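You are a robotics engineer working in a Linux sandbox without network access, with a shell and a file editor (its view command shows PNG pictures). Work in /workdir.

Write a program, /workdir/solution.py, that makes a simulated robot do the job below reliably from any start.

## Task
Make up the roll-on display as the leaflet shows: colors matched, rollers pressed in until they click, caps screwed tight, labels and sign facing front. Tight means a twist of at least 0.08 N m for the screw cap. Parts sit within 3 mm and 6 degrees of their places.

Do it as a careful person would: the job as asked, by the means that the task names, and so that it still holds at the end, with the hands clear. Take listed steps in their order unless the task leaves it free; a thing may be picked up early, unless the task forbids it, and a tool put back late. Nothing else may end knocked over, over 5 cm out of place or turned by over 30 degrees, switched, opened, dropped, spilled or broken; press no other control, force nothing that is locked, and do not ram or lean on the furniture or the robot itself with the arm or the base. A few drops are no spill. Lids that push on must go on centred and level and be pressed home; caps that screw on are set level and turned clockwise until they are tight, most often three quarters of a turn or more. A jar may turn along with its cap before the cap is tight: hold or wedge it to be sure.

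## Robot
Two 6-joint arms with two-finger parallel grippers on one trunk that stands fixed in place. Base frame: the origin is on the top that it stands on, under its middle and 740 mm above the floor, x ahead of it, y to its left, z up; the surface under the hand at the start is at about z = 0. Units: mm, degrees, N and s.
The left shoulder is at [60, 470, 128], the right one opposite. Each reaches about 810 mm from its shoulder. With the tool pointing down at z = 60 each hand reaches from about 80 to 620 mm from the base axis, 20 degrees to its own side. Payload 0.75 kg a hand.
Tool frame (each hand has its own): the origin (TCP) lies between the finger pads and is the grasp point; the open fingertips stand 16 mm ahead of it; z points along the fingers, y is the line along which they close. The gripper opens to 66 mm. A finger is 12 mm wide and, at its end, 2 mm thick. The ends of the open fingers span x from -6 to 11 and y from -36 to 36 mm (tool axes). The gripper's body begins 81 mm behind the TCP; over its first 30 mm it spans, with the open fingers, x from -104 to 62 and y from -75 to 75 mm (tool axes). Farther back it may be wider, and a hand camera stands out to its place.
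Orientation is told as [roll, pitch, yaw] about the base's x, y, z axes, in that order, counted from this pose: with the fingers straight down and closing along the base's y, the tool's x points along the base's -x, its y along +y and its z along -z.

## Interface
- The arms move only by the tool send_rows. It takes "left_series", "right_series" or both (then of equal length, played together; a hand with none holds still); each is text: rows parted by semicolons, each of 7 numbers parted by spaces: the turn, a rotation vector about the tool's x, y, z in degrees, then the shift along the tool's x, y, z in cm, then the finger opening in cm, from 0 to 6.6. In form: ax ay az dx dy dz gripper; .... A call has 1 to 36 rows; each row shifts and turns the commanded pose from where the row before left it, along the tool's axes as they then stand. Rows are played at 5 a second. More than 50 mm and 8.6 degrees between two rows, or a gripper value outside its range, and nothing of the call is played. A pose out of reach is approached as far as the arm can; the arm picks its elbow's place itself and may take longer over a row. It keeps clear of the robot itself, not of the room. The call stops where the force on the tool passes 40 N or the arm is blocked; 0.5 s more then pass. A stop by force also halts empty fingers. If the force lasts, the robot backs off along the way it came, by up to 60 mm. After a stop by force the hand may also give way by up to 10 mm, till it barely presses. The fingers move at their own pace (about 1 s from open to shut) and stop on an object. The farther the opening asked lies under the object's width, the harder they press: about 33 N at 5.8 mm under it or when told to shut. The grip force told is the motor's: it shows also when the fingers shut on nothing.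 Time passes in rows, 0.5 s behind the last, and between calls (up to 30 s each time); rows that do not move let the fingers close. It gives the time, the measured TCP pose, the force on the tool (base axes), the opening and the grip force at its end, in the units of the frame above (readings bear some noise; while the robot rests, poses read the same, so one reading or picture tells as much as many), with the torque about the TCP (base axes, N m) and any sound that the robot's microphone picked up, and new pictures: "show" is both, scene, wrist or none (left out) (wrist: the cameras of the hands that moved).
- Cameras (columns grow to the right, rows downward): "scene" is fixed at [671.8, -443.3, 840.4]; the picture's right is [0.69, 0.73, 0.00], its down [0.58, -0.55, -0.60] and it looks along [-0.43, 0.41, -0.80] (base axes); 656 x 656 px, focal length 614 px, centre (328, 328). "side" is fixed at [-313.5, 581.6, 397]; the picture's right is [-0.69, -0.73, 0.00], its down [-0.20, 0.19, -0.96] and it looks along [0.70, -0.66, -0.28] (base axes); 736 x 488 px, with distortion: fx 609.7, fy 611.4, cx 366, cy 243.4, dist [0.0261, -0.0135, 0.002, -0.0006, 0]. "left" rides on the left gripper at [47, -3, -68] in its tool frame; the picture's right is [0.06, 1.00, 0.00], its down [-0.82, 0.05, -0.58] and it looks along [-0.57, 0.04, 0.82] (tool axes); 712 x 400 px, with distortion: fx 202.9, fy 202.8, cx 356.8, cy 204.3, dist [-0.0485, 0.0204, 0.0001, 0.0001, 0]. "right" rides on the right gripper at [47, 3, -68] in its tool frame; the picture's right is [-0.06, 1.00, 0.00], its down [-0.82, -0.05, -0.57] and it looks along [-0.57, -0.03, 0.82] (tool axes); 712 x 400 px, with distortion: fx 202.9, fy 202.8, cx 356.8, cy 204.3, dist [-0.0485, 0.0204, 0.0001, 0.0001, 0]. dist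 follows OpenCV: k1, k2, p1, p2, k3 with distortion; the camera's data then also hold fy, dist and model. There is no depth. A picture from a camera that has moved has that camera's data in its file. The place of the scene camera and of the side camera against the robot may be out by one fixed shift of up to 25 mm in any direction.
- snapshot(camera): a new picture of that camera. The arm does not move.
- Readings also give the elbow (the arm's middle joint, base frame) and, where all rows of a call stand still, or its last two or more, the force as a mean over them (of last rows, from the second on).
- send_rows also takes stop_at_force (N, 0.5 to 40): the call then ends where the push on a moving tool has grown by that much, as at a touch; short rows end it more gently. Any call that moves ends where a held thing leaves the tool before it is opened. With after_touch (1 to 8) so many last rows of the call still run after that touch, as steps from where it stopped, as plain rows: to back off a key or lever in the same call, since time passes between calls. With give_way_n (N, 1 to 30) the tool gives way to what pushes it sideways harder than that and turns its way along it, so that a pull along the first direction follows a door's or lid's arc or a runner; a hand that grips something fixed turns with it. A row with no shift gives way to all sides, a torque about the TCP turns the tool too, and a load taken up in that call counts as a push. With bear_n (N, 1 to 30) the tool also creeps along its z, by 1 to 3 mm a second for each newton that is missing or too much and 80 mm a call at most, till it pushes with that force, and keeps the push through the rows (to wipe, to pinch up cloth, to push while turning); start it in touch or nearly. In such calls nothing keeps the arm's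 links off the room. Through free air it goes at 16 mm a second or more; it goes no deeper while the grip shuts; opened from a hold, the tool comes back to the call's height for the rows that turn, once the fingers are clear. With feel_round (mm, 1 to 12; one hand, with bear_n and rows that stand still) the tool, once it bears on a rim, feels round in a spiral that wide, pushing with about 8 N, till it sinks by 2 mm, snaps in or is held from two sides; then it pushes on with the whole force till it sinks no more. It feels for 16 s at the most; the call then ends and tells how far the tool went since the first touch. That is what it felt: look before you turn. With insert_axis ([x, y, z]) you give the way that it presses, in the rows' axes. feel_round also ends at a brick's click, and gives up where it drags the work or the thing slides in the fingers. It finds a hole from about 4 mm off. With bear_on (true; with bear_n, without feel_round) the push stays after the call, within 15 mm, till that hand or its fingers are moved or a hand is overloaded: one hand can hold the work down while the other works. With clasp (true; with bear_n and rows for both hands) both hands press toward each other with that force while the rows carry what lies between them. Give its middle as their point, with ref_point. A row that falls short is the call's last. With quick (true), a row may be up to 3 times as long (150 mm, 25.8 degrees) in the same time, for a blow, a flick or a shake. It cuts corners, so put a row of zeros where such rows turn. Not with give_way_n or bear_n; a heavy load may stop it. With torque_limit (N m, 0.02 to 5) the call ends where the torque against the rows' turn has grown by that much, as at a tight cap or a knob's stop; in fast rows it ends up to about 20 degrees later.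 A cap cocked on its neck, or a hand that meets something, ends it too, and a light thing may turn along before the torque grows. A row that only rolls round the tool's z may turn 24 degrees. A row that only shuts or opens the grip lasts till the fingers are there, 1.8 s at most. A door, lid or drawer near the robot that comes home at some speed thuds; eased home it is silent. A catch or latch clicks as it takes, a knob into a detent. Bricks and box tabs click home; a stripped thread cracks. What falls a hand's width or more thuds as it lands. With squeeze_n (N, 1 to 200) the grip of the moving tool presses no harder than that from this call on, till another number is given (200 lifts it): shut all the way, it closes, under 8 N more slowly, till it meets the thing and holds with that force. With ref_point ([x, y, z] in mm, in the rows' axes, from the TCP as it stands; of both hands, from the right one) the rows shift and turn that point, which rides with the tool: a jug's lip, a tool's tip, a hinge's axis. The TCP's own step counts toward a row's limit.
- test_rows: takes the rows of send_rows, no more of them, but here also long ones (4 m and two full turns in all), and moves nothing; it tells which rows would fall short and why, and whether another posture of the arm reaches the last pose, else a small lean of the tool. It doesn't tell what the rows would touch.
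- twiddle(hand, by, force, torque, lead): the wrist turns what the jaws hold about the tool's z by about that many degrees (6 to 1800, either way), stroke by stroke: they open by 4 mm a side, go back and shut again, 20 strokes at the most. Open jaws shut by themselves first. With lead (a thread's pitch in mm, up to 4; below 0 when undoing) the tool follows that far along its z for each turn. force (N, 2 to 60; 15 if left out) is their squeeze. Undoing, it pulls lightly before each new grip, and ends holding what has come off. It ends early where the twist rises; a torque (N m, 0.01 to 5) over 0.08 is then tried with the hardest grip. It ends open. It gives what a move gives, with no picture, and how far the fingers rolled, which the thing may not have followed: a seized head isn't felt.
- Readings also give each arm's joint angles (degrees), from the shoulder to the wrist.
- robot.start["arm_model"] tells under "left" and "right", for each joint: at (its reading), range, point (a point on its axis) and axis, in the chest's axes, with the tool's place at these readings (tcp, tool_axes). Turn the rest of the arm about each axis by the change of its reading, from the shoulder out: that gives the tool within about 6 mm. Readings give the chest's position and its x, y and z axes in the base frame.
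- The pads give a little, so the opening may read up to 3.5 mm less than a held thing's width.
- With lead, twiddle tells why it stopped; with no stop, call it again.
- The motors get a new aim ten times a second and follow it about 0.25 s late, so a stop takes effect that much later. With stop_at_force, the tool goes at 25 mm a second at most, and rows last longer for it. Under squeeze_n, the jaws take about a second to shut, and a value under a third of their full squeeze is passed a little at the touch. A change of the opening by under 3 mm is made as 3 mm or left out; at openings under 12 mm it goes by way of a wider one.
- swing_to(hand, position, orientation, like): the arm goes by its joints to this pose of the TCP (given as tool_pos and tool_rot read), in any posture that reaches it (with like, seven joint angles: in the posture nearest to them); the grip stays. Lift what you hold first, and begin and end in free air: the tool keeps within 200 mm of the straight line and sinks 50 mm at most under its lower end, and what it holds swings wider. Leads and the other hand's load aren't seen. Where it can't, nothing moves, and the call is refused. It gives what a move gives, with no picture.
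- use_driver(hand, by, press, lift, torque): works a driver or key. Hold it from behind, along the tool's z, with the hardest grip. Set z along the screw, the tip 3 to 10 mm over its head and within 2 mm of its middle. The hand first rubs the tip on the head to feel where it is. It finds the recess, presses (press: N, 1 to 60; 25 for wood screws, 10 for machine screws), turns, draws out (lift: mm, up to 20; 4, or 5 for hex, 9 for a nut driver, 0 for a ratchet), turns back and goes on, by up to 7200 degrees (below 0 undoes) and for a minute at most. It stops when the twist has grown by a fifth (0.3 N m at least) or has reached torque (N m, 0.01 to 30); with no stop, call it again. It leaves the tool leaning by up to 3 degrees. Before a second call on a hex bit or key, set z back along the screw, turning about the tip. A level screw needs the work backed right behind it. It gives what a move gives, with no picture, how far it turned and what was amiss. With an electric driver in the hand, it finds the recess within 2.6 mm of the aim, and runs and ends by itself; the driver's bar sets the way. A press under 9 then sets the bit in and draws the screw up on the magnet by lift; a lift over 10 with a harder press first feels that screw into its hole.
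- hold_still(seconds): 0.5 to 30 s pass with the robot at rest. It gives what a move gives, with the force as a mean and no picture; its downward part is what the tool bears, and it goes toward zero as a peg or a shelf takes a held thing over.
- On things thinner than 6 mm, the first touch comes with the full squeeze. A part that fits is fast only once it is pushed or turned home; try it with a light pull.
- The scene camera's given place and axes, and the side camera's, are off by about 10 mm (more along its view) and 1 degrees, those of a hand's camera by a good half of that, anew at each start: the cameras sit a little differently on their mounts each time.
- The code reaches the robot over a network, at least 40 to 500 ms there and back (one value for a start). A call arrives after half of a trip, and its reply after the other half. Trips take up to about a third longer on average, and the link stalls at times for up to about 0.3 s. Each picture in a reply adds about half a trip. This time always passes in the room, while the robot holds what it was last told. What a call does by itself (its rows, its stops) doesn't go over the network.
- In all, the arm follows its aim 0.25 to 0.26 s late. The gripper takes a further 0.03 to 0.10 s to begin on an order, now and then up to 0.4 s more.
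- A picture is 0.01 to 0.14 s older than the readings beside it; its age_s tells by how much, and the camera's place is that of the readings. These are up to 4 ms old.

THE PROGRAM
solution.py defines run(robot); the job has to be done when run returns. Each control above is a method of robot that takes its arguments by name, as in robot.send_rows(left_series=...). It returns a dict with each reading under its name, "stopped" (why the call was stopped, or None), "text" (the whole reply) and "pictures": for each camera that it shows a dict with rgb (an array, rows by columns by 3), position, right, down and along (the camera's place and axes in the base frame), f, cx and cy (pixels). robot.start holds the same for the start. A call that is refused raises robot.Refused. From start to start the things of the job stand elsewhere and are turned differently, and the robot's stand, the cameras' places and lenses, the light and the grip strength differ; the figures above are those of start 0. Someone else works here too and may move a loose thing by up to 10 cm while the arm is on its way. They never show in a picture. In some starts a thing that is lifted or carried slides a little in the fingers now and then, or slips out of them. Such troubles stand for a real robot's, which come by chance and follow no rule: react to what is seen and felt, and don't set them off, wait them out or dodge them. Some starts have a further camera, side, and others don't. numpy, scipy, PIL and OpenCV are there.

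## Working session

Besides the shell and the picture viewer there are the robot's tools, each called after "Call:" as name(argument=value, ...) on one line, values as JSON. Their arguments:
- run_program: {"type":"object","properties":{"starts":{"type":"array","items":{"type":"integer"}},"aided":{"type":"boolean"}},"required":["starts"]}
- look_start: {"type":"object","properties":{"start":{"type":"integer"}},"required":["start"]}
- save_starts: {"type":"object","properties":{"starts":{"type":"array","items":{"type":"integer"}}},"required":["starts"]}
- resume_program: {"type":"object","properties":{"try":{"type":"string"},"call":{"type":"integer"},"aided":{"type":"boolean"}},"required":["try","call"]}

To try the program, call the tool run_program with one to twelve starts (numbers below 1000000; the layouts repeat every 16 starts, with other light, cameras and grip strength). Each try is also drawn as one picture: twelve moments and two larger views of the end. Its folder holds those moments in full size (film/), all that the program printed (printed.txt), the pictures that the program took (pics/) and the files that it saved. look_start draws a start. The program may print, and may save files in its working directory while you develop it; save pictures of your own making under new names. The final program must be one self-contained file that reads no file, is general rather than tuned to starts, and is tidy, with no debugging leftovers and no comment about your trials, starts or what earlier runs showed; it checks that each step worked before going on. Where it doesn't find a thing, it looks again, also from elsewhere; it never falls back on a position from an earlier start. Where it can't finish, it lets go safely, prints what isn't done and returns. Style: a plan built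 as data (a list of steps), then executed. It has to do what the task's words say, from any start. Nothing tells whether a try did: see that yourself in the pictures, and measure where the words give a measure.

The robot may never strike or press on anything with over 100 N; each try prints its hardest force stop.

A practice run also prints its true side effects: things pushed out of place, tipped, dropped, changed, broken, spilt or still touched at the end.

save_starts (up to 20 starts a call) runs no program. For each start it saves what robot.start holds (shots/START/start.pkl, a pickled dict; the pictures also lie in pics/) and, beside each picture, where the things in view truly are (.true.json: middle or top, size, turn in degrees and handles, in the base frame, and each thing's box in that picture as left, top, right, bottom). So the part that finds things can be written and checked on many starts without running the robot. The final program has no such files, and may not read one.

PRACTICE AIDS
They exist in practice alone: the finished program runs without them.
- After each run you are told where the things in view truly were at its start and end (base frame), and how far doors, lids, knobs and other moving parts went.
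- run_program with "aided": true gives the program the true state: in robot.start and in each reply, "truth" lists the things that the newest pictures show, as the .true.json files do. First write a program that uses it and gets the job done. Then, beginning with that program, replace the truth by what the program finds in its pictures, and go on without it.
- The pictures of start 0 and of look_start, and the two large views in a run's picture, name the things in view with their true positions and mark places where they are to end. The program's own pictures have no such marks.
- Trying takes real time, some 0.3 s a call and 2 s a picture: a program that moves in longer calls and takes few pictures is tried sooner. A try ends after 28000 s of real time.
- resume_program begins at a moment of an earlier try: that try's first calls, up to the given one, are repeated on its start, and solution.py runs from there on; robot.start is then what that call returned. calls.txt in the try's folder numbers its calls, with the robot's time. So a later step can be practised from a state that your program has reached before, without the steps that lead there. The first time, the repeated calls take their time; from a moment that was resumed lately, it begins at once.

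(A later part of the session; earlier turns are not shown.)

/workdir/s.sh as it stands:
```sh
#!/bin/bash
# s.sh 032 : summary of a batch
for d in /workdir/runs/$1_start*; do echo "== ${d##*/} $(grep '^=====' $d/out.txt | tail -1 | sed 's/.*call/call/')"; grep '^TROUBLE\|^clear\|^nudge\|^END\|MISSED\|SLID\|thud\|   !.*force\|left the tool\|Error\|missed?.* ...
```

```bash
cd /workdir && cat src/70_handling.py
```

```text
# ---------------------------------------------------------------------------- grasps and transfers

SPINS = spin(Z, np.arange(24) * 15 * DEG)
PADS = shift(PAD_X, 0, FINGERTIP - 6)
HOVER, NUDGE = 42.0, 24.0


class Grips:
    """The ways to hold a part: tool poses in its frame, with tilts, widths and costs.

    A place gives the pads' contact (x, z) on the part, its depth behind the fingertips, a cost and
    the tilts. Where a length is given, the part may also be pinched by its ends.
    """

    def __init__(self, width, places, spins=range(24), length=None):
        rows = [(shift(x, 0, z) @ tool_pose((0, 0, 0), 0, tilt * DEG) @ shift(-PAD_X, 0, depth - FINGERTIP),
                 tilt, depth, width, cost) for x, z, depth, cost, tilts in places for tilt in tilts]
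        rows += [(shift(z=length / 2) @ spin(X, side * np.pi / 2) @ pose(FINGERS_DOWN)
                  @ shift(-PAD_X, 0, 6 - FINGERTIP), 90, 6, length, 4) for side in (1, -1) if length]
        self.poses, self.tilts, self.depths, self.widths, self.costs = map(np.array, zip(*rows))
        self.spins, self.openings = np.isin(np.arange(24), spins), self.widths + np.where(self.depths < 3, 4, 6.5)


COARSE, FINE = (-105, -90, -75, *range(0, 121, 15)), range(-110, 121, 10)
GRIPS = {'bottle': Grips(30, [(0, 38, 7, 0, COARSE), (0, 51, 6, .8, COARSE)], (0, 6, 12, 18)),
         'plug': Grips(17.5, [(0, 17, 6.5, 0, FINE), (0, 17, 4, 1.5, FINE)]
                       + [(x, 19.5, 2.2, 7, (-10, 0, 10)) for x in (0, -3, 3)], length=27),
         'cap': Grips(27, [(0, 22, 9, 0, FINE), (0, 22, 5, 1.5, FINE), (0, 12, 7, 3, (-150, -135, 135, 150))], length=34),
         'sign': Grips(6, [(-37, 122, 6, 0, range(-10, 61, 10))], (6, 18))}


class Leg:
    """One carry: the arm, the grip's number and pose in the part's frame, and the part's two poses."""

    def __init__(self, cost, arm, number, grip, source, target):
        self.cost, self.arm, self.number, self.grip = cost, arm, number, grip
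        self.source, self.target = source, target


class Handling(Workplace):
    """Examines, picks up, carries and sets down any part."""

    def hold_costs(self, arm, part, T, things, hover=HOVER):
        """Cost of holding a part at a pose, for each grip and spin; infinite where it can't be done."""
        grips = GRIPS[part.kind]
        tools = T @ SPINS @ grips.poses[:, None]
        costs = np.full(tools.shape[:2], np.inf)
        for opening in set(grips.openings):
            good = (grips.spins & (grips.openings == opening)[:, None] & (tools[..., 2, 2] < .2)
                    & (np.abs(tools[..., 2, 1]) < .3))
            q = arm.ik(tools[good])
            q = np.stack([q] + [arm.ik(shift(z=h) @ tools[good], q) for h in (hover / 3, hover)], 1)
            good[good] = reached = ~np.isnan(q).any((1, 2))
            q, own = q[reached], tools[good]
            gaps = arm_clearance(arm, q, opening, things[1:]).min(1)
            above_table = clearance(carried(own, hand_balls(opening)), things[:1])
            costs[good] = (posture_cost(q).max(1) + 2 * np.abs(q[:, 0] - q[:, 2]).max(1) ** 2
                           + 3 * np.abs(own[:, 2, 1]) + .8 * angle_between(own[:, :3, 2], -Z) ** 2
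                           + sum(3 * ((own[:, :3, :3] * F[:3, :3]).sum((1, 2)) > 2.85) for F in part.failed_at)
                           + np.where((gaps < (.8 if opening > grips.widths.min() + 5 else -.6)) | (above_table < 0), np.inf, 6 / (np.maximum(gaps, 0) + 1))
                           + np.maximum(4 - base_gap(arm, own) / 4, 0) ** 2 / 3)
        return costs

    @staticmethod
    def best_leg(arm, part, source, source_costs, target, target_costs):
        """The cheapest grip for both ends; a round part may be spun on the way."""
        grips = GRIPS[part.kind]
        if not grips.spins.all():
            total = source_costs + target_costs + grips.costs[:, None]
            g, s = np.unravel_index(total.argmin(), total.shape)
            return Leg(total[g, s], arm, g, SPINS[s] @ grips.poses[g], source, target)
        total = source_costs.min(1) + target_costs.min(1) + grips.costs
        g = total.argmin()
        return Leg(total[g], arm, g, grips.poses[g],
                   source @ SPINS[source_costs[g].argmin()], target @ SPINS[target_costs[g].argmin()])

    def free_spots(self, part, things):
        """Free places on the table, those in easy reach of both arms first."""
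        spots = level_grid(np.arange(100, 420, 20.0), np.arange(-400, 401, 20.0), 0).reshape(-1, 3)
        room = clearance(np.c_[spots + Z * 12, np.zeros(len(spots))][:, None], things[1:])
        costs = 40 / np.maximum(room, 1) + np.abs(spots[:, 1]) / 90 + norm(spots - part.middle) / 600 + 150 / spots[:, 0]
        off_row, chosen = (np.abs(apply(inv(self.rack), spots)[:, :2]) > (100, 250)).any(1), []
        for k in np.argsort(costs):
            if room[k] > 32 and off_row[k] and all(norm(spots[k] - other) > 45 for other in chosen):
                chosen.append(spots[k])
        return chosen

    def lift_for(self, part, T):
        """How high a part must rise to come clear of what it stands in."""
        return HOVER + 16 * (self.ground(T[:3, 3]) == POCKET_FLOOR and T[2, 3] < RACK_TOP)

    def can_carry(self, part, leg, things):
        ends = [leg.arm.ik(shift(z=self.lift_for(part, T)) @ T @ leg.grip) for T in (leg.source, leg.target)]
        with contextlib.suppress(NoWay):
            return not np.isnan(ends).any() and self.carrying_route(
                leg.arm, *ends, part, inv(leg.grip), GRIPS[part.kind].widths[leg.number], things, False)

    def plan_transfer(self, part, goal, liking=0.0, away_from=None, without=()):
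        """The first leg of the best way to the goal, and whether it is the only one.

        liking holds an extra cost at the goal for each grip. Without a goal, any free spot will do
        that isn't near the place to keep away from.
        """
        things = self.obstacles(without=[part, *without])
        first = {arm: self.hold_costs(arm, part, part.pose, things, self.lift_for(part, part.pose))
                 for arm in self.arms}
        if not any(np.isfinite(costs).any() for costs in first.values()):
            raise NoWay(f'no grip on the {part.name} was found')
        best, direct = (np.inf, None), False
        if goal is not None:
            last = {arm: self.hold_costs(arm, part, goal, things, self.lift_for(part, goal)) + np.reshape(liking, (-1, 1))
                    for arm in self.arms}
            trial = {arm: costs.copy() for arm, costs in last.items()}
            for _ in range(8):
                leg = min((self.best_leg(arm, part, part.pose, first[arm], goal, trial[arm]) for arm in self.arms),
                          key=lambda leg: leg.cost)
                if np.isfinite(leg.cost) and self.can_carry(part, leg, things):
                    best, direct = (leg.cost, leg), True
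                    break
                trial[leg.arm][leg.number] = np.inf
        ways = {'bottle': [(h, way) for h in range(0, 360, 30) for way in {False, is_lying(part.pose)}],
                'sign': []}.get(part.kind, [(0, False)] + [(h, True) for h in range(0, 360, 30)])
        spots = [spot for spot in self.free_spots(part, things) if away_from is None or norm(spot - away_from) > 150]
        for count, spot in enumerate(spots[:14]):
            if best[0] < 6 + .7 * count + .15 * count ** 2:
                break
            for heading, lying in ways:
                rest = resting(part.kind, *spot[:2], heading * DEG, lying)
                there = {arm: self.hold_costs(arm, part, rest, things) for arm in self.arms}
                leg = min((self.best_leg(arm, part, part.pose, first[arm], rest, there[arm]) for arm in self.arms),
                          key=lambda leg: leg.cost)
                onward = 0 if goal is None else min(
                    self.best_leg(arm, part, rest, there[arm], goal, last[arm]).cost for arm in self.arms)
                cost = 3 + leg.cost + onward + {'cap': (0, 1), 'bottle': (0, 12), 'plug': (3, 0)}[part.kind][int(lying)]
                if cost < best[0] and self.can_carry(part, leg, things):
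                    best, direct = (cost, leg), False
        if not np.isfinite(best[0]):
            raise NoWay(f'no way to carry the {part.name} was found')
        leg = best[1]
        note('plan', part.name, leg.arm.name, 'direct' if direct else 'relay', round(best[0], 2), 'grip', leg.number, 'tilts', [round(np.degrees(np.arctan2(-(T @ leg.grip)[2, 0], -(T @ leg.grip)[2, 2]))) for T in (leg.source, leg.target)], leg.target[:3, 3]) #D
        return leg, direct

    # ------------------------------------------------------------------------ examining

    def search_near(self, views, part):
        """The best score and pose of a part near its known place, in close views."""
        kind, color = part.kind, part.color
        found = self.search_seat(views, part) + search_part(
            views, kind, color, self.ground, lambda place: norm((place - part.middle)[:2]) < 40 and self.may_lie(part, place), True)
        T = fit_part(views, kind, color, part.pose, CLOSE_UP)[0]
        found.append((agreement(views, kind, color, T), T))
        note('locate', part.name, len(views), [(round(s, 2), middle_of(part.kind, T).round(1), is_lying(T)) for s, T in sorted(found, key=lambda f: -f[0])[:2]]) #D
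        return max(found, key=lambda option: option[0])

    def look_round(self, part, wish, views):
        """A picture of a part from a direction other than those of some views."""
        return self.look_at(part.middle, lambda d: wish(d) + sum(
            4 * (angle_between(d, view.eye - part.middle) < 25 * DEG) for view in views), [part])

    def locate(self, part):
        """Find a part's exact pose in a close picture, or in two where one leaves doubt."""
        for _ in range(4):
            part.missed |= part.pose is None
            self.find_missed()
            if part.pose is None:
                raise Trouble(f'the {part.name} is not to be found')
            slant, views = (0 if is_lying(part.pose) else 20 if part.kind == 'cap' else 42) * DEG, []
            for _ in range(2):
                views.append(self.look_round(part, lambda d: 3.5 * np.abs(angle_between(d, Z) - slant), views))
                score, T = self.search_near([clearer(view, part.kind, part.color, part.pose) for view in views], part)
                if score > (.74 if part.kind == 'bottle' else .8) and is_lying(T) == is_lying(part.pose):
                    break
            part.missed = score < .5
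            if not part.missed:
                same = norm(middle_of(part.kind, T) - part.middle) < 10
                part.pose, part.views = T, views + part.views[:6] * int(same)
                return
        raise Trouble(f'the {part.name} is not where it seemed to be')

    def locate_sign(self):
        """Find the sign's exact pose, in its holder or in the rack, from two sides of its front."""
        sign = self.sign
        for attempt in range(3):
            if attempt or self.holder is None:
                self.find_sign([view for arm in self.arms for view in self.survey(arm, SURVEY + SECOND_SURVEY, self.look)])
            rests = [self.holder @ shift(z=SIGN_FOOT) @ way for way in SPINS[::12]] if self.holder is not None else []
            last = self.slot if sign.pose is None else sign.pose
            for sign.pose in sorted(rests + [self.slot], key=lambda T: round(norm(T[:2, 3] - last[:2, 3]))):
                with contextlib.suppress(NoWay):
                    views = [self.look_at(apply(sign.pose, Z * 85), lambda d: 8 * angle_between(d, sign.pose[:3, :3] @ way),
                                          [sign], distances=(170, 210)) for way in ((-1, .6, .7), (-1, -.3, .7))]
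                    seen = search_sign(views, sign.pose)
                    note('sign', None if seen is None else log6(inv(sign.pose) @ seen) / ([DEG] * 3 + [1] * 3)) #D
                    if seen is not None:
                        sign.pose, sign.missed = seen, False
                        return True
            sign.pose = last
        raise Trouble('the sign is not to be found')

    def weigh_ends(self, part, aligned):
        """The evidence of the views that have a free sight of the part's nearer end."""
        things, ends = self.obstacles(without=[part]), apply(part.pose, [0 * Z, SHAPES[part.kind].height * Z])
        if part.kind == 'cap':
            aligned = [(view, T) for view, T in aligned if all(
                self.in_sight(view.eye, ends[norm(ends - view.eye).argmin()] + 7 * way, things) for way in (X, -X, Y, -Y))]
        return end_evidence(aligned, part.kind, part.color)

    def examine(self, part):
        """Locate a part and look round it till its top is known; tells whether its front is known too."""
        if part.kind == 'sign':
            return self.locate_sign()
        self.locate(part)
        kind, color, views = part.kind, part.color, []
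        for doubt in (.9, .9, .9, .9, .5, .2, .2):
            aligned = [(view, fit_part([view], kind, color, part.pose, CLOSE_UP)[0]) for view in part.views]
            evidence = np.inf
            if is_lying(part.pose) or kind == 'cap':
                evidence = self.weigh_ends(part, aligned)
                note('end', round(evidence, 2)) #D
            if evidence < -doubt:
                part.pose = fit_part(part.views[:1], kind, color, turned_round(kind, part.pose), CLOSE_UP)[0]
                if kind == 'bottle':
                    continue
            if abs(evidence) <= doubt:
                wanted = np.array([Z, Z] if kind == 'bottle' else [part.pose[:3, 2], -part.pose[:3, 2]])
            elif kind != 'bottle':
                return True
            else:
                shares = logo_shares(aligned, color)
                note('logo', shares) #D
                unseen = np.isnan(shares)
                if np.nan_to_num(shares).max() > .35 or unseen.sum() == 1:
                    part.pose = part.pose @ Bottle.sides[np.where(unseen, .35, shares).argmax()]
                    return True
                if is_lying(part.pose):
                    return False
                wanted = -(part.pose @ Bottle.sides)[unseen | ~unseen.any(), :3, 0]
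            views.append(self.look_round(part, lambda d: -5 * np.clip(d @ wanted.T, 0, .65).sum(1), views))
            part.views.append(views[-1])
        raise Trouble(f'it is not clear which way the {part.name} faces')

    def refit(self, view, part, T, spread, frame=None):
        """A part's pose fitted near T, or None where the view doesn't show it there."""
        if part.kind == 'sign':
            T, count = fit_pose([view], measure_sign, T, T, SIGN_EDGE_ON, (4, 2, 1.2))
            note('  refit sign', count) #D
            return T if count >= 12 else None
        kind = 'head' if part.kind == 'plug' and self.on_bottle(part) else part.kind
        view = clearer(view, kind, part.color, T)
< truncated lines 252-295 >
...check_heading(part, view, seen)
            note('  hover', log6(seen @ inv(source))[:3] / DEG, seen[:3, 3] - source[:3, 3]) #D
            part.pose = source = seen
        goal = arm.leaned(source @ grip, 6)
        arm.settle(arm.leaned(shift(z=14) @ goal, 6), 1.0, 2.5, PADS[:3, 3])
        arm.move(goal, 10)
        arm.settle(goal, 1.2, 1.2, PADS[:3, 3], 3)
        note('  at', log6(inv(goal) @ arm.tool)[:3] / DEG, (arm.tool @ PADS - goal @ PADS)[:3, 3], arm.tool[2, 3]) #D
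        return source

    def pick(self, part, leg):
        """Take a part as planned and lift it."""
        arm, width = leg.arm, GRIPS[part.kind].widths[leg.number]
        part.failed_at.append(leg.source @ leg.grip)
        source = self.close_in(arm, part, leg.source, leg.grip, width)
        arm.fingers(0)
        note('  shut', arm.opening, arm.reply[arm.name + '_finger_force']) #D
        off = log6(inv(arm.tool @ PADS) @ source @ leg.grip @ PADS) * [0, 1, 0, 1, 0, 1]
        arm.held, arm.source, arm.width = part, source, width
        arm.grasp = PADS @ exp6(off) @ inv(PADS) @ inv(leg.grip)
        part.seated, part.views = False, []
        if abs(arm.opening - width + 1) > 3.5:
            self.let_go(arm, source)
            raise Trouble(f'the grip on the {part.name} is not right')
        part.failed_at.pop()
        arm.move(arm.leaned(shift(z=self.lift_for(part, source)) @ source @ leg.grip, 12), 12)
        self.check_grasp(arm, self.look(arm))

    def check_grasp(self, arm, view):
        """Measure how the part lies in the fingers now; it may have slid or turned."""
        part, T, pads = arm.held, arm.tool @ arm.grasp, arm.tool @ PADS
        if arm.opening < arm.width / 3:
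            raise Trouble(f'the {part.name} slipped out of the fingers')
        if part is self.sign:
            seen = fit_pose([view], measure_sign, T, pads, SIGN_IN_HAND, (3, 2, 1.2))[0]
        else:
            seen = self.fit_in_hand(view, part, T, pads)
            aside = apply(inv(pads), apply(seen, np.clip(apply(inv(seen), pads[:3, 3]), 0, None) * Z))[1]
            seen = pads @ shift(y=np.clip(aside, -.6, .6) - aside) @ inv(pads) @ seen
        change = log6(inv(pads) @ seen @ inv(T) @ pads) #D
        note('  in hand', change[:3] / DEG, change[3:], arm.opening) #D
        arm.grasp = inv(arm.tool) @ seen
        if abs(arm.opening - arm.width + 1) > 4:
            raise Trouble(f'the {part.name} slid in the fingers')

    @staticmethod
    def fit_in_hand(view, part, T, pads):
        """A held part's pose: near T, or wherever it has slid or turned to between the pads."""
        def measure(view, now, reach):
            return joined(measure_outline(view, kind, color, now, reach),
                          *[measure_silhouette(view, SHAPES[kind], now, min(reach, 3))] * (kind in SEATS))

        def score(now):
            return max(overlap(shown, kind, color, now)[0] for shown in views)

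        kind, color, half = part.kind, part.color, SHAPES[part.kind].height / 2
        view = clearer(view, kind, color, T)
        views = [view, view.shaded(pads[:3, 3], color)] if kind in SEATS else [view]
        eye = apply(inv(pads), view.eye)
        seen = fit_pose([view], measure, T, pads @ spin(Y, np.arctan(eye[0] / eye[2])), IN_HAND)[0]
        note('  held', [round(overlap(shown, kind, color, seen)[0], 2) for shown in views], len(measure(view, seen, 1)[0])) #D
        if score(seen) > .72 and norm(seen[:3, 3] - T[:3, 3]) < 2.5:
            return seen
        options = [(score(seen) + .02, seen)]
        for turn in np.arange(-60, 61, 15) * DEG:
            moves = [pads @ exp6(np.array([0, turn, 0, x * half, 0, z * half])) @ inv(pads) @ T
                     for x in np.linspace(-.8, .8, 9) for z in np.linspace(-.4, 1.1, 11)]
            seen, count = fit_pose([view], measure, max(moves, key=score), pads, SLIPPED, (8, 4, 2, 1, 1))
            if count >= 12 and clearance(np.r_[pads[:3, 3], 0][None], part.blocks(seen)) < 3:
                options.append((score(seen) - .25 * angle_between(seen[:3, 2], T[:3, 2]), seen))
        best, seen = max(options, key=lambda option: option[0])
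        note('  SLID', round(best, 2)) #D
        if best < .45:
            raise Trouble(f'the {part.name} is not seen in the fingers')
        return seen

    # ------------------------------------------------------------------------ placing

    @staticmethod
    def reach(arm, T, near=None):
        q = arm.ik(T, None if near is None or np.isnan(near).any() else near)
        if np.isnan(q).any():
            raise NoWay(f'the {arm.name} arm cannot reach the place')
        return q

    def carry(self, arm, target, height):
        """Bring the held part over its target, and look how it lies in the fingers."""
        tool = target @ inv(arm.grasp)
        self.travel(arm, self.reach(arm, arm.leaned(shift(z=height) @ tool, 12), arm.ik(tool)))
        view = self.look(arm)
        self.check_grasp(arm, view)
        return view

    @staticmethod
    def steer(arm, target, across=.7, along=1.5):
        """Bring the held part to a pose, minding its foot under the pads."""
        foot = apply(inv(arm.grasp), PADS[:3, 3]) * [1, 1, 0]
        arm.settle(target @ inv(arm.grasp), across, along, apply(arm.grasp, foot))

    def withdraw(self, arm, part, width):
        """Open the fingers a little and lift the hand off."""
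        tool = arm.tool
        arm.fingers(max(self.widest_opening(arm, part, tool, width), arm.opening + 6))
        arm.move(arm.leaned(shift(z=20) @ tool, 12), 8)
        arm.move(arm.leaned(shift(z=HOVER) @ tool, 12), 12)

    def let_go(self, arm, T):
        part, arm.held = arm.held, None
        part.pose = T
        self.withdraw(arm, part, arm.width)

    @staticmethod
    def touch_down(arm, target, above, below):
        """Lower the held part in small steps till it rests on something; gives its height over the target."""
        start = arm.force[2]
        for height in np.arange(above, -below - .1, -2.5):
            arm.move(shift(z=height) @ target @ inv(arm.grasp), 6)
            reached = (arm.tool @ arm.grasp)[2, 3] - target[2, 3]
            note('  touch', height, (arm.tool @ arm.grasp)[:3, 3] - target[:3, 3], arm.force) #D
            if reached - height > 3 or arm.force[2] - start > 9:
                arm.follow([arm.q])
                break
        return reached

    def set_down(self, arm, target, above=3):
        """Lower the held part on to a level place, from some height on gently, and let go."""
        self.steer(arm, shift(z=above + 6) @ target, 2.5, 2.5)
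        self.touch_down(arm, target, above, 7)
        self.let_go(arm, target)

    def relay(self, part, leg):
        self.pick(part, leg)
        self.carry(leg.arm, leg.target, HOVER)
        self.set_down(leg.arm, leg.target)

    def nudge(self, part):
        """Roll or slide a lying part away from what it lies against, with the closed fingertips."""
        shape, things, options = SHAPES[part.kind], self.obstacles(without=[part]), []
        bite, lift, tilt, roll, flip = (grid.ravel() for grid in np.meshgrid(
            (-2, 1.5, 5), (0, shape.radius / 2), np.arange(-60, 61, 15) * DEG, np.arange(0, 31, 10) * DEG, (1, -1)))
        for heading in np.arange(24) * 15 * DEG:
            way = rot(Z * heading) @ X
            room = clearance(carried(pose(place=np.outer((0, NUDGE / 2, NUDGE), way)) @ part.pose, part.balls()), things[1:])
            if min(room[1:]) < room[0] - .5:
                continue
            along = np.clip(abs(way @ part.pose[:3, 2]), .01, .99)
            back = min(shape.radius / np.sqrt(1 - along ** 2), shape.height / 2 / along)
            tools = (pose(place=part.middle - np.outer(back + 2.3 - bite, way) + np.outer(lift, Z))
                     @ spin(np.cross(Z, way), roll) @ spin(Z, heading + flip * np.pi / 2) @ spin(-Y, tilt)
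                     @ pose(FINGERS_DOWN) @ shift(-PAD_X, 0, -FINGERTIP))
            for arm in self.arms:
                q = arm.ik(tools)
                q = np.stack([q] + [arm.ik(pose(place=step) @ tools, q) for step in (Z * 14, Z * HOVER, way * NUDGE)], 1)
                good = np.flatnonzero(~np.isnan(q).any((1, 2)))
                gaps = arm_clearance(arm, q[good], 0, things).min(1)
                costs = (posture_cost(q[good]).max(1) + (bite / 3 + lift / 3 + 3 * roll + tilt ** 2)[good] + 3 * along
                         + np.where(gaps < .3, np.inf, 6 / (np.maximum(gaps, 0) + 1)) - min(room[2], 30) / 5
                         + (room[2] < room[0] + 8) * (12 - 5 * way @ unit(arm.shoulder - part.middle)))
                options += [(cost, arm, T, way) for cost, T in zip(costs, tools[good]) if np.isfinite(cost)]
        if not options or not is_lying(part.pose):
            raise NoWay(f'the {part.name} cannot be taken where it lies')
        cost, arm, T, way = min(options, key=lambda option: option[0])
        note('nudge', part.name, arm.name, round(cost, 1), way, T[:3, 2], T[:3, 3]) #D
        grip = inv(part.pose) @ T
        moved = pose(place=way * NUDGE) @ self.close_in(arm, part, part.pose, grip, 0)
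        arm.move(arm.leaned(moved @ grip, 6), 4)
        arm.move(arm.leaned(shift(z=HOVER) @ moved @ grip, 12), 12)
        part.pose, part.views = moved, []

    def unblock(self, part, goal):
        """Make room to take a part: move a loose neighbor away, or else nudge the part itself."""
        near = sorted((other for other in self.lying_about() if other is not part and other.kind in SHAPES
                       and not other.seated and not self.on_bottle(other) and norm(other.middle - part.middle) < 170),
                      key=lambda other: norm(other.middle - part.middle))
        for other, gone in [(other, [other]) for other in near] + [(other, near) for other in near]:
            with contextlib.suppress(NoWay):
                self.plan_transfer(part, goal, without=gone)
                self.examine(other)
                return self.relay(other, self.plan_transfer(other, None, away_from=part.middle)[0])
        if part.kind == 'sign':
            raise NoWay('the sign cannot be taken where it stands')
        self.nudge(part)

    def move_aside(self, part):
        for _ in range(4):
            self.examine(part)
            try:
                leg = self.plan_transfer(part, None)[0]
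            except NoWay:
                self.unblock(part, None)
                continue
            return self.relay(part, leg)
        raise Trouble(f'the {part.name} could not be moved aside')

    def fetch(self, part, goal, liking=0.0):
        """Take a part so that it can be set at the goal, by way of a free spot if need be."""
        for _ in range(6):
            wanted = goal if self.examine(part) else None
            try:
                leg, direct = self.plan_transfer(part, wanted, liking)
            except NoWay:
                self.unblock(part, wanted)
                continue
            if direct:
                self.pick(part, leg)
                return leg
            self.relay(part, leg)
        raise Trouble(f'the {part.name} could not be brought near its place')

    # ------------------------------------------------------------------------ after a trouble

    def put_aside(self, arm):
        """Set down whatever an arm holds, in the grip as it is, on a free spot."""
        part = arm.held
        try:
            self.check_grasp(arm, self.look(arm))
        except Trouble:
            self.note_losses()
        if arm.held:
            part.pose, things, options = arm.tool @ arm.grasp, self.obstacles(arm), []
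            rests = [arm.source] + [resting(part.kind, *spot[:2], heading * DEG, lying)
                                    for spot in (self.free_spots(part, things) if part.kind in SHAPES else ())
                                    for heading in range(0, 360, 30) for lying in (False, True)]
            for rest in rests:
                targets = rest @ SPINS[::{'bottle': 6, 'sign': 24}.get(part.kind, 1)]
                tools = targets @ inv(arm.grasp)
                q = np.stack([arm.ik(shift(z=height) @ tools) for height in (1.5, HOVER)], 1)
                for k in np.flatnonzero(~np.isnan(q).any((1, 2)) & (tools[:, 2, 2] < .2) & (np.abs(tools[:, 2, 1]) < .3)):
                    if arm_clearance(arm, q[k], arm.opening + 7, things).min() > 0:
                        unsteady = is_lying(rest) != (part.kind == 'plug')
                        options.append((posture_cost(q[k, 0]) + norm(rest[:3, 3] - part.middle) / 100 + 6 * unsteady, targets[k]))
            for spot in self.free_spots(part, things) if part.kind in SHAPES else ():
                balls = carried(part.pose, part.balls())
                target = pose(place=spot - part.middle * [1, 1, 0] - Z * (balls[:, 2] - balls[:, 3]).min()) @ part.pose
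                q = arm.ik(target @ inv(arm.grasp))
                if not np.isnan(q).any() and arm_clearance(arm, q, arm.opening + 7, things) > 0:
                    options.append((20 + norm(spot - part.middle) / 100, target))
            for _, target in sorted(options, key=lambda option: option[0])[:6]:
                try:
                    above = shift(z=self.lift_for(part, target)) @ target @ inv(arm.grasp)
                    self.travel(arm, self.reach(arm, arm.leaned(above, 12)))
                except NoWay:
                    continue
                return self.set_down(arm, target, 20)
            raise Trouble(f'there is no place to put the {part.name} down')

    def note_losses(self):
        for arm in self.arms:
            part = arm.held
            if part and arm.opening < arm.width / 3:
                part.pose, part.missed, arm.held = arm.tool @ arm.grasp, True, None

    def free_hand(self, arm):
        """Raise a hand well above the table, and set down what it holds."""
        if not arm.held and arm.opening > 3 and arm.grip < arm.opening - 1:
            arm.fingers(min(arm.opening + 8, OPEN))
        low = (arm.tool @ arm.grasp if arm.held else arm.tool)[2, 3]
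        wanted = 45 + (self.ground(arm.tool[:3, 3]) if arm.held else 60)
        if self.calibrated and (np.abs(apply(inv(self.rack), arm.tool[:3, 3])[:2]) < (30, 190)).all():
            wanted = max(wanted, 115 if arm.held else 140)
        if low < wanted:
            arm.move(arm.leaned(shift(z=wanted - low) @ arm.tool, 12), 10)
        if arm.held:
            self.put_aside(arm)

    def recover(self):
        """After a trouble: both hands empty and well above the table."""
        for arm in self.arms:
            for _ in range(3):
                try:
                    arm.call('hold_still', seconds=.5)
                    self.note_losses()
                    self.free_hand(arm)
                    break
                except Trouble as trouble:
                    print(f'Could not free the {arm.name} hand at this try: {trouble}')
                    note('TROUBLE in recovery', trouble) #D
```

```bash
cd /workdir && cat src/80_job.py
```

```text
# ---------------------------------------------------------------------------- the job

ROUND_SEARCH = 1.9 * np.array([(0, 0), (1, 0), (-1, 0), (0, 1), (0, -1), (2, 0), (-2, 0)])
SLOT_SEARCH = 1.2 * np.array([(0, k) for k in (0, 1, -1, 2, -2, 0, 3, -3)])
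SIGN_TILT, SIGN_INSET = 8 * DEG, 6.0  # with which the sign's first corner goes into a slot
PRESS_FORCES = (24, 30)
TWIST_SQUEEZE, TIGHT = 24, .2  # N, and the N m to which a cap is twisted
TWIST_GRIP = tool_pose((0, 0, SHAPES['cap'].height + FINGERTIP - 17))


class Job(Handling):
    """The steps of the job. Each one checks its result, and may be tried again after a Trouble."""

    def pocket(self, color, rack=None):
        return (self.rack if rack is None else rack) @ shift(0, POCKET_Y[color], POCKET_FLOOR)

    @staticmethod
    def hide_load(view, arm):
        for box in arm.held.blocks(arm.tool @ arm.grasp):
            view.hide(corners([box], .5))

    def rack_in(self, view, point):
        """The rack's pose as a view shows it near a point."""
        seen, count = fit_pose([view], lambda view, T, reach: measure_rack(view, inv(T) @ view.camera, reach + 1),
                               self.rack, pose(place=point), IN_RACK * [1, 1, .6, .8, .8, .7], (4, 2, 1))
        note('  rack', count, apply(seen @ inv(self.rack), point) - point) #D
        return seen if count > 18 and norm(apply(seen @ inv(self.rack), point) - point) < 3.2 else self.rack

    def neck_offset(self, views, color):
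        """How far off its known place some views show the neck of a bottle."""
        def measure(view, T, reach):
            points, *pixels = measure_outline(view, 'head', color, T @ shift(z=SEATS['plug']), reach)
            return joined(measure_outline(view, 'bottle', color, T, reach),
                          measure_silhouette(view, PLUGGED_NECK if plugged else NECK, T, reach),
                          *[(points + Z * SEATS['plug'], *pixels)] * plugged)

        T, plugged = self.parts['bottle', color].pose, self.parts['plug', color].seated
        seen, count = fit_pose(views, measure, T, T @ shift(z=76), IN_RACK * [1, 1, 1, .4, .4, .7], (4, 2, 1.2, 1))
        note('  neck', count, apply(seen, Z * 76) - apply(T, Z * 76)) #D
        return (apply(seen, Z * 76) - apply(T, Z * 76)) * (count > 15)

    def sink(self, arm, target, rim, inside, search=ROUND_SEARCH):
        """Lower the held part past a rim till it is inside (heights over the target); gives its aim.

        Where it rests on the rim, it is lifted and tried a little along or across the line of sight.
        """
        ahead = unit((target[:3, 3] - (target @ inv(arm.grasp) @ arm.mount)[:3, 3]) * [1, 1, 0])
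        top, slack = rim, 0
        for along, across in search:
            aim = pose(place=along * ahead + across * np.cross(Z, ahead)) @ target
            self.steer(arm, shift(z=rim + 4) @ aim)
            for height in np.linspace(rim, inside - 3.5, int((rim - inside) / 4) + 3):
                arm.move(shift(z=height) @ aim @ inv(arm.grasp), 6)
                reached = (arm.tool @ arm.grasp)[2, 3] - target[2, 3]
                note('  sink', round(height, 1), (arm.tool @ arm.grasp)[:3, 3] - target[:3, 3], arm.force) #D
                if reached - height > 5:
                    break
            if reached < inside + slack:
                return aim
            note('  MISSED the hole', arm.held.name) #D
            slack = reached - top if 0 < reached - top < 3.5 else slack
            rim = min(rim, max(reached + 2, 9))
            arm.move(shift(z=max(rim, reached) + 7) @ aim @ inv(arm.grasp), 6)
            self.check_grasp(arm, self.look(arm))
        raise Trouble(f'the {arm.held.name} does not go into its place')

    def clear_away(self, kind, color):
        """Move a part to a free spot if it lies on the rack, or would be hard to take beside the full rack."""
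        part = self.parts[kind, color]
        if part.pose is None:
            self.locate(part)
        things = self.fixtures() + [block(self.pocket(other), (-15, -15, 0), (15, 15, 94), 3) for other in range(6)]
        cost = min((self.hold_costs(arm, part, part.pose, things).min(1) + GRIPS[kind].costs).min() for arm in self.arms)
        note('clear?', part.name, round(cost, 1)) if cost > 5 else 0 #D
        if self.ground(part.middle) in (POCKET_FLOOR, RACK_TOP) or cost > 7:
            self.move_aside(part)

    # ------------------------------------------------------------------------ bottles

    def stand_bottle(self, color):
        bottle, rim = self.parts['bottle', color], RACK_TOP - POCKET_FLOOR
        for other in self.lying_about():
            if other is not bottle and not other.seated and norm((other.middle - self.pocket(color)[:3, 3])[:2]) < 36:
                self.move_aside(other)
        arm = self.fetch(bottle, self.pocket(color)).arm
        self.carry(arm, self.pocket(color), rim + 32)
        self.steer(arm, shift(z=rim + 14) @ self.pocket(color), 3, 4)
        view = self.look(arm)
        self.check_grasp(arm, view)
        self.hide_load(view, arm)
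        target = self.pocket(color, self.rack_in(view, self.pocket(color)[:3, 3] + Z * rim))
        self.sink(arm, target, rim, rim - 4)
        arm.move(shift(z=5) @ target @ inv(arm.grasp), 8)
        self.touch_down(arm, target, 0, 7)
        self.let_go(arm, self.pocket(color))
        self.check_bottle(color)

    def check_bottle(self, color):
        """See from the front that a bottle stands in its pocket and shows its logo."""
        bottle, front = self.parts['bottle', color], self.rack[:3, :3] @ unit(np.array([-1, 0, .9]))
        view = self.look_at(bottle.middle + Z * 10, lambda d: 6 * angle_between(d, front), [bottle])
        seen = self.refit(view, bottle, bottle.pose, IN_RACK * [2, 2, 6, 1, 1, 2], bottle.pose)
        off = None if seen is None else log6(inv(self.pocket(color, self.rack_in(view, bottle.middle))) @ seen)
        note('check bottle', None if off is None else (off[:3] / DEG, off[3:], logo_shares([(view, seen)], color))) #D
        if off is None or norm(off[3:]) > 6 or norm(off[:3]) > 6 * DEG:
            bottle.missed = True
            raise Trouble(f'the {bottle.name} does not stand in its pocket')
        if not logo_shares([(view, seen)], color)[0] > .3:
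            bottle.views = [view]
            raise Trouble(f'the {bottle.name} does not face front')
        bottle.seated = True

    # ------------------------------------------------------------------------ plugs and caps

    def put_on(self, part, liking, rim, inside):
        """Set a plug or a cap loosely on its bottle, whose neck is seen from two places on the way."""
        def first_clear(places):
            for place in places:
                q = arm.ik(pose(place=place) @ tool, arm.ik(tool))
                if not np.isnan(q).any() and arm_clearance(arm, q, arm.opening, self.obstacles(arm)) > 6:
                    break
            return pose(place=place) @ target

        leg = self.fetch(part, self.seat(part), liking)
        arm, target, tool = leg.arm, leg.target, leg.target @ leg.grip
        eye = ((tool @ arm.mount)[:3, 3] - target[:3, 3]) * [1, 1, 0]
        aside = max(62 - norm(eye), 0)
        side = np.cross(Z, unit(eye)) * 45 * (norm(eye) > 75)
        views = [self.carry(arm, first_clear([side + Z * HOVER, Z * HOVER - side, Z * HOVER]), 0)]
        self.hide_load(views[0], arm)
        self.steer(arm, shift(z=HOVER) @ target, 6, 6)
        self.steer(arm, first_clear([unit(eye) * aside + Z * (rim + 7 + aside / 2), Z * (rim + 7)]), 2.5, 2.5)
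        views.append(self.look(arm))
        self.check_grasp(arm, views[1])
        self.hide_load(views[1], arm)
        target = pose(place=self.neck_offset(views, part.color)) @ target
        aim = self.sink(arm, target, rim, inside)
        height = self.touch_down(arm, aim, inside - 4, 3)
        note('put on', part.name, round(height, 1)) #D
        self.let_go(arm, self.seat(part) @ shift(z=4 if part.kind == 'cap' else 2))

    def seat_gap(self, part):
        """How far above its seat a plug or a cap is seen from the front; NaN if it isn't seen there."""
        stack = [self.parts[kind, part.color] for kind in SHAPES]
        bottle, front = stack[0], self.rack[:3, :3] @ np.array([-1, 0, .5])
        view = self.look_at(apply(bottle.pose, Z * 65), lambda d: 6 * angle_between(d, front), stack)
        base = self.refit(view, bottle, bottle.pose, IN_RACK * [5, 5, 6, 1, 1, 2])
        if base is not None:
            seat = base @ shift(z=SEATS[part.kind])
            seen = self.refit(view, part, seat @ shift(z=1.5), np.array([DEG, DEG, .1 * DEG, .2, .2, 3]), seat)
            note('gap', part.name, None if seen is None else log6(inv(seat) @ seen) / ([DEG] * 3 + [1] * 3), 'bottle', log6(inv(self.pocket(part.color)) @ base) / ([DEG] * 3 + [1] * 3), 'elev', round(90 - angle_between(view.eye - seat[:3, 3], Z) / DEG)) #D
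            if seen is not None:
                return apply(inv(seat), seen[:3, 3])[2]
        part.missed = True
        return np.nan

    def fit_plug(self, color):
        """Set a roller plug in its bottle's neck, take it again from above, and press till it clicks."""
        plug, grips = self.parts['plug', color], GRIPS['plug']
        if plug.missed or not self.on_bottle(plug):
            self.put_on(plug, np.where(grips.tilts < 0, 1.5, 0), 9, 4.4)
        things, steep = self.obstacles(without=[plug]), np.where(grips.depths == 4, np.abs(grips.tilts), 90)[:, None]
        costs = [self.hold_costs(arm, plug, plug.pose, things) + np.where(steep > 30, np.inf, steep / 5) for arm in self.arms]
        leg = min((self.best_leg(arm, plug, plug.pose, cost, plug.pose, cost) for arm, cost in zip(self.arms, costs)),
                  key=lambda leg: leg.cost)
        if not np.isfinite(leg.cost):
            raise Trouble(f'the {plug.name} cannot be pressed from above')
        arm, width = leg.arm, grips.widths[leg.number]
        plug.failed_at.append(leg.source @ leg.grip)
        self.close_in(arm, plug, leg.source, leg.grip, width)
        arm.fingers(0)
        top, clicked = arm.tool[2, 3], False
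        for force in PRESS_FORCES * int(abs(arm.opening - width + 1) < 3.5):
            arm.send(np.zeros((14, 6)), bear_n=force, insert_axis=(-arm.tool[2, :3]).tolist())
            note('press', grips.tilts[leg.number], force, round(arm.tool[2, 3] - top, 1), arm.force, arm.heard) #D
            arm.aim, clicked = None, 'snap' in arm.heard or 'click' in arm.heard
            if clicked:
                break
        arm.follow([arm.q])
        self.withdraw(arm, plug, width)
        gap = self.seat_gap(plug)
        if not gap < (2.5 if clicked else .7):
            raise Trouble(f'the {plug.name} did not click home')
        plug.pose, plug.seated = self.seat(plug), True

    def twisting_arm(self, cap):
        """The arm that can roll its hand right round a cap with the least lean."""
        def cost(arm):
            T = arm.leaned(cap.pose @ TWIST_GRIP, 6)
            q = joint_angles(arm.shoulder, T) - arm.offsets + np.outer(np.arange(24) * 15 * DEG, np.arange(6) == 5)
            if np.isnan(q).any() or arm_clearance(arm, q, 38, self.obstacles(without=[cap])).min() < 0:
                return np.inf
            return angle_between(T[:3, 2], -Z) + norm(cap.middle - arm.shoulder) / 1e5

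        arm = min(self.arms, key=cost)
        if not np.isfinite(cost(arm)):
            raise Trouble(f'the {cap.name} cannot be turned from above')
        return arm

    def twist(self, arm):
        """Turn what the fingers hold clockwise as far as the wrist goes; tells if it came tight."""
        def roll(degrees, count, **options):
            arm.send(np.tile(np.r_[0, 0, degrees * DEG, 0, 0, 0], (count, 1)), **options)
            arm.aim = None
            return arm.torque @ -arm.tool[:3, 2]

        while arm.q[5] < 135 * DEG:
            torque = roll(8, min(int((150 - arm.q[5] / DEG) / 8), 36), bear_n=4, torque_limit=.15)
            note('twist', round(arm.q[5] / DEG), round(torque, 2), round(arm.tool[2, 3], 1), arm.opening, arm.force) #D
            if abs(arm.opening - 26) > 3.5:
                raise Trouble('the cap is not between the fingers')
            if arm.reply['stopped']:
                torques = [0.0]
                while len(torques) < 9 and max(torques) < TIGHT:
                    torques.append(roll(2.2, 1))
                note('  tighten', np.round(np.array(torques) * 100)) #D
                if max(torques) >= TIGHT or sorted(torques)[-3] > .7 * TIGHT:
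                    return True
        return False

    def screw_cap(self, color):
        """Set a cap on its bottle, take it again from above, and screw it tight."""
        cap = self.parts['cap', color]
        if cap.missed or not self.on_bottle(cap):
            self.put_on(cap, np.abs(GRIPS['cap'].tilts) / 60, 30, 8)
        arm, tight = self.twisting_arm(cap), False
        q = joint_angles(arm.shoulder, arm.leaned(cap.pose @ TWIST_GRIP, 6)) - arm.offsets
        grip = TWIST_GRIP @ spin(Z, -155 * DEG - q[5])
        start = arm.leaned(self.close_in(arm, cap, cap.pose, grip, 27, 32) @ grip, 6)
        for _ in range(4):
            arm.fingers(0, TWIST_SQUEEZE)
            tight = self.twist(arm)
            if tight:
                break
            arm.fingers(39)
            arm.follow([np.r_[arm.q[:5], -155 * DEG]])
            arm.settle(start, 1.2, 2.5, PADS[:3, 3], 3)
        self.withdraw(arm, cap, 27)
        gap = self.seat_gap(cap)
        if not (tight and gap < 3):
            raise Trouble(f'the {cap.name} did not come tight')
        cap.pose, cap.seated = self.seat(cap), True

    # ------------------------------------------------------------------------ the sign

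    def watch_sign(self, observer, guesses):
        """The sign's pose in its own plane, as an arm sees it from the front near some guesses; else None."""
        front = guesses[0][:3, :3] @ [-1, .15 * observer.side, .75]
        for _ in range(3):
            view = self.look_at(apply(guesses[0], Z * 60), lambda d: 16 * angle_between(d, front),
                                [self.sign], [observer], (170, 200, 240))
            view.camera = self.rack @ inv(self.rack_in(view, self.slot[:3, 3])) @ view.camera
            view.eye = view.camera[:3, 3]
            fits = [fit_pose([view], measure_sign, T, T @ shift(z=100), SIGN_FACE_ON, (8, 4, 2, 1.2)) for T in guesses]
            seen, count = max(fits, key=lambda fit: fit[1] * (1 + .05 * (fit is fits[0])))
            note('watch sign', count, log6(inv(guesses[0]) @ seen) / ([DEG] * 3 + [1] * 3), round(logo_contrast([view], seen), 2)); tr(self, 'sign', seen) #D
            if count > 35 and logo_contrast([view], seen) > .5:
                return seen
        return None

    def watch_held_sign(self, arm):
        """Measure with the other hand's camera, if that can see it, how the sign hangs in the fingers."""
        T = arm.tool @ arm.grasp
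        pads = pose(T[:3, :3], (arm.tool @ PADS)[:3, 3])
        guesses = [pads @ spin(X, turn * DEG) @ shift(z=-slide) @ inv(pads) @ T
                   for slide in (0, 7, 14) for turn in (0, -5, 5, -10, 10, -16, 16)]
        with contextlib.suppress(NoWay):
            seen = self.watch_sign(self.arms[arm is self.arms[0]], guesses)
            arm.grasp = arm.grasp if seen is None else inv(arm.tool) @ seen

    def slot_sign(self, arm, goal):
        """Set the held sign in a slot: one corner first, then up against the slot's end, upright and down."""
        def tilted(inset, height, tilt):
            return goal @ corner @ shift(0, -end * inset, height) @ spin(X, -end * tilt) @ inv(corner)

        end = np.sign(inv(arm.grasp)[1, 3])
        corner, rim = shift(y=end * SIGN_BOX[1, 1]), max(self.ground(goal[:3, 3]), HOLDER_BOX[1, 2]) - goal[2, 3]
        self.carry(arm, tilted(SIGN_INSET, 0, SIGN_TILT), HOVER + 6)
        self.steer(arm, tilted(SIGN_INSET, rim + 20, SIGN_TILT), 1.5, 2)
        self.watch_held_sign(arm)
        self.steer(arm, tilted(SIGN_INSET, rim + 8, SIGN_TILT), 1.5, 2)
        view = self.look(arm)
        self.check_grasp(arm, view)
        self.hide_load(view, arm)
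        if self.ground(goal[:3, 3]):
            goal = self.rack_in(view, apply(goal @ corner, Z * rim)) @ inv(self.rack) @ goal
        tr(self, 'sign', arm.tool @ arm.grasp) #D
        target = tilted(SIGN_INSET, 0, SIGN_TILT)
        goal = self.sink(arm, target, rim, rim - 6, SLOT_SEARCH) @ inv(target) @ goal
        for inset, depth, tilt in ((-4, 9, SIGN_TILT), (-4, 9, 0), (-2, 14, 0)):
            arm.move(tilted(inset, rim - depth, tilt) @ inv(arm.grasp), 4)
            note('  slot', log6(inv(goal) @ arm.tool @ arm.grasp) / ([DEG] * 3 + [1] * 3), arm.force) #D
        if self.touch_down(arm, goal, rim - 16, 3) > 5:
            raise Trouble('the sign does not go down into the slot')
        arm.fingers(12)
        arm.settle(goal @ inv(arm.grasp), 1, 3, PADS[:3, 3], 3)
        self.let_go(arm, goal)

    def set_down(self, arm, target, above=3):
        if arm.held is self.sign:
            self.slot_sign(arm, target)
        else:
            super().set_down(arm, target, above)

    def stand_sign(self):
        """Stand the sign in the rack's slot, and see that it is down, upright and facing front."""
        arm = self.fetch(self.sign, self.slot).arm
        self.slot_sign(arm, self.slot)
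        view = self.look_at(apply(self.slot, Z * SIGN_BOX[1, 2]), lambda d: 12 * np.abs(d @ self.slot[:3, 0]) + 3 * angle_between(d, Z),
                            [self.sign], distances=(125, 165))
        lean = sign_lean(view, self.slot)
        self.park(arm)
        seen = self.watch_sign(self.arms[arm is self.arms[0]], [self.slot])
        if seen is None:
            raise Trouble('the front of the sign is not seen at the slot')
        off = log6(inv(self.slot) @ seen)
        note('sign off', lean / DEG, off / ([DEG] * 3 + [1] * 3)) #D
        if abs(lean) > 1.6 * DEG or abs(off[0]) > 2 * DEG or norm(off[3:]) > 5:
            raise Trouble('the sign does not stand upright in its slot')
        self.sign.seated = True

    def finish(self):
        """Leave both hands empty, open and clear of the display."""
        self.recover()
        for arm in self.arms:
            with contextlib.suppress(Trouble):
                if arm.held:
                    below = pose(place=-Z * (arm.tool @ arm.grasp)[2, 3]) @ arm.tool @ arm.grasp
                    self.touch_down(arm, below, (arm.tool @ arm.grasp)[2, 3], 10)
                    self.let_go(arm, arm.tool @ arm.grasp)
                self.park(arm)
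                arm.fingers(OPEN)


# ---------------------------------------------------------------------------- the plan

Step = collections.namedtuple('Step', 'stage text action arguments needs')
TRIES = 8


def make_plan():
    """The leaflet's steps in their order; each names the steps that it builds on."""
    survey = Step('survey', 'find the rack and the parts', Job.set_up, (), ())
    clearing = [Step('clearing', f'move the {name} {kind} out of the way', Job.clear_away, (kind, color), (survey,))
                for kind in SHAPES for color, name in enumerate(COLORS)]
    bottles = [Step('bottles', f'stand the {name} bottle in its pocket', Job.stand_bottle, (color,), (survey,))
               for color, name in enumerate(COLORS)]
    plugs = [Step('plugs', f'press in the {name} roller', Job.fit_plug, (color,), (bottles[color],))
             for color, name in enumerate(COLORS)]
    caps = [Step('caps', f'screw on the {name} cap', Job.screw_cap, (color,), (plugs[color],))
            for color, name in enumerate(COLORS)]
    sign = Step('sign', 'stand the sign in its slot', Job.stand_sign, (), (survey,))
    return [survey, *clearing, *bottles, *plugs, *caps, sign]


def attempt(job, step):
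    """Carry out a step; whatever goes wrong, the hands are freed again. Tells whether it worked."""
    try:
        if any(arm.held for arm in job.arms):
            raise Trouble('a hand is not free')
        if job.calibrated:
            job.find_missed()
        step.action(job, *step.arguments)
        save_state(job, step.text) if step.stage != 'clearing' else 0 #D
        return True
    except Exception as trouble:
        print(f'Could not {step.text} at this try: {trouble}')
        note('TROUBLE', step.text, '|', trouble if isinstance(trouble, Trouble) else traceback.format_exc()) #D
        job.recover()
        return False


def run(robot):
    job, plan, done = Job(robot), make_plan(), set()
    job = Job(Count(robot)) #D
    for _, steps in itertools.groupby(plan, key=lambda step: step.stage):
        for step in list(steps) * TRIES:
            if step not in done and done.issuperset(step.needs) and attempt(job, step):
                done.add(step)
    job.finish()
    undone = [step.text for step in plan if step not in done and step.stage != 'clearing']
    print('Not done: ' + '; '.join(undone) if undone else 'The display is made up.')
    note('END', undone); dump(job) #D
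```

```bash
cd /workdir && ./s.sh 037 120
```

```text
== 037_start16 call 1237 wall 1488
1 clear? juniper plug 6.0
1 TROUBLE stand the lavender bottle in its pocket | the lavender bottle has left its place
1 nudge juniper plug left 0.7 [0.7 0.7 0. ] [-0.2 -0.2 -0.9] [423.7 90.3 24.5]
1 TROUBLE screw on the rose cap | the right arm falls short
1 END []
== 037_start17 call 1126 wall 1229
1 END []
== 037_start18 call 1177 wall 1466
2  MISSED the hole juniper bottle
2  SLID
1 missed? rose plug True
1 TROUBLE press in the rose roller | the rose plug has left its place
2  MISSED the hole lavender cap
1  MISSED the hole orange cap
1 END []
== 037_start19 call 1401 wall 1578
2 clear? orange plug inf
1 TROUBLE move the orange plug out of the way | the orange plug lies otherwise than it seemed to
3  SLID
1 TROUBLE screw on the orange cap | the right arm falls short
1 END []
== 037_start20 call 1329 wall 1522
1 clear? rose plug 5.6
1 missed? lavender cap True
1 TROUBLE stand the lavender bottle in its pocket | something nearby has been moved
2  MISSED the hole rose bottle
1  ! 232 send_rows {'stopped in row 8 (left hand)': 'the held thing left the tool; the commanded pose is now the measured 
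1 TROUBLE stand the lemon bottle in its pocket | the left arm was stopped: stopped in row 8 (left hand): the held thing le
2  SLID
4  MISSED the hole lemon bottle
1  MISSED the hole juniper plug
1 END []
== 037_start21 call 1225 wall 1521
1  SLID
1  MISSED the hole juniper bottle
1 missed? orange plug True
1 TROUBLE press in the orange roller | the orange plug has left its place
2  MISSED the hole rose cap
1 END []
== 037_start22 call 1359 wall 1413
1 clear? lavender plug inf
1 clear? lemon plug 5.0
2 TROUBLE stand the lavender bottle in its pocket | the lavender bottle has left its place
1 TROUBLE stand the rose bottle in its pocket | the rose bottle has left its place
5  SLID
6  MISSED the hole orange bottle
1  MISSED the hole orange plug
1  ! 786 send_rows {'stopped in row 1 (right hand)': 'the force on the tool passed its limit at 47 N (the readings are fro
1 TROUBLE press in the juniper roller | the grip on the juniper plug is not right
1 END []
== 037_start23 call 1195 wall 1260
1 clear? orange plug 5.0
1  MISSED the hole lavender bottle
3  SLID
1 missed? juniper plug True
1 TROUBLE press in the juniper roller | the juniper plug has left its place
1 END []
== 037_start24 call 1131 wall 1312
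1  MISSED the hole juniper plug
1 END []
== 037_start29 call 1167 wall 1412
1 TROUBLE screw on the lavender cap | the lavender cap has left its place
3  MISSED the hole rose cap
1 END []
== 037_start30 call 1268 wall 1442
1 clear? orange plug inf
1 clear? mint plug inf
1  SLID
2  MISSED the hole mint plug
1 END []
== 037_start31 call 1351 wall 1588
5  SLID
2 TROUBLE press in the lemon roller | the grip on the lemon plug is not right
1 missed? mint plug True
1 TROUBLE press in the mint roller | the mint plug has left its place
1 nudge juniper plug right -2.6 [0. 1. 0.] [-0. -0.5 -0.9] [ 452.2 -160. 24.1]
1 TROUBLE press in the lemon roller | the lemon plug has left its place
1  ! 699 send_rows {'stopped in row 14 (left hand)': 'the held thing left the tool; the commanded pose is now the measured
1 TROUBLE press in the mint roller | the left arm was stopped: stopped in row 14 (left hand): the held thing left the tool
1 nudge lemon plug right 12.1 [-1. -0.3 0. ] [ 0. 0. -1.] [ 225.8 -148.5 34.5]
1 missed? lemon plug True
1 TROUBLE press in the lemon roller | the lemon plug lies otherwise than it seemed to
2  MISSED the hole lavender cap
1 END []
```

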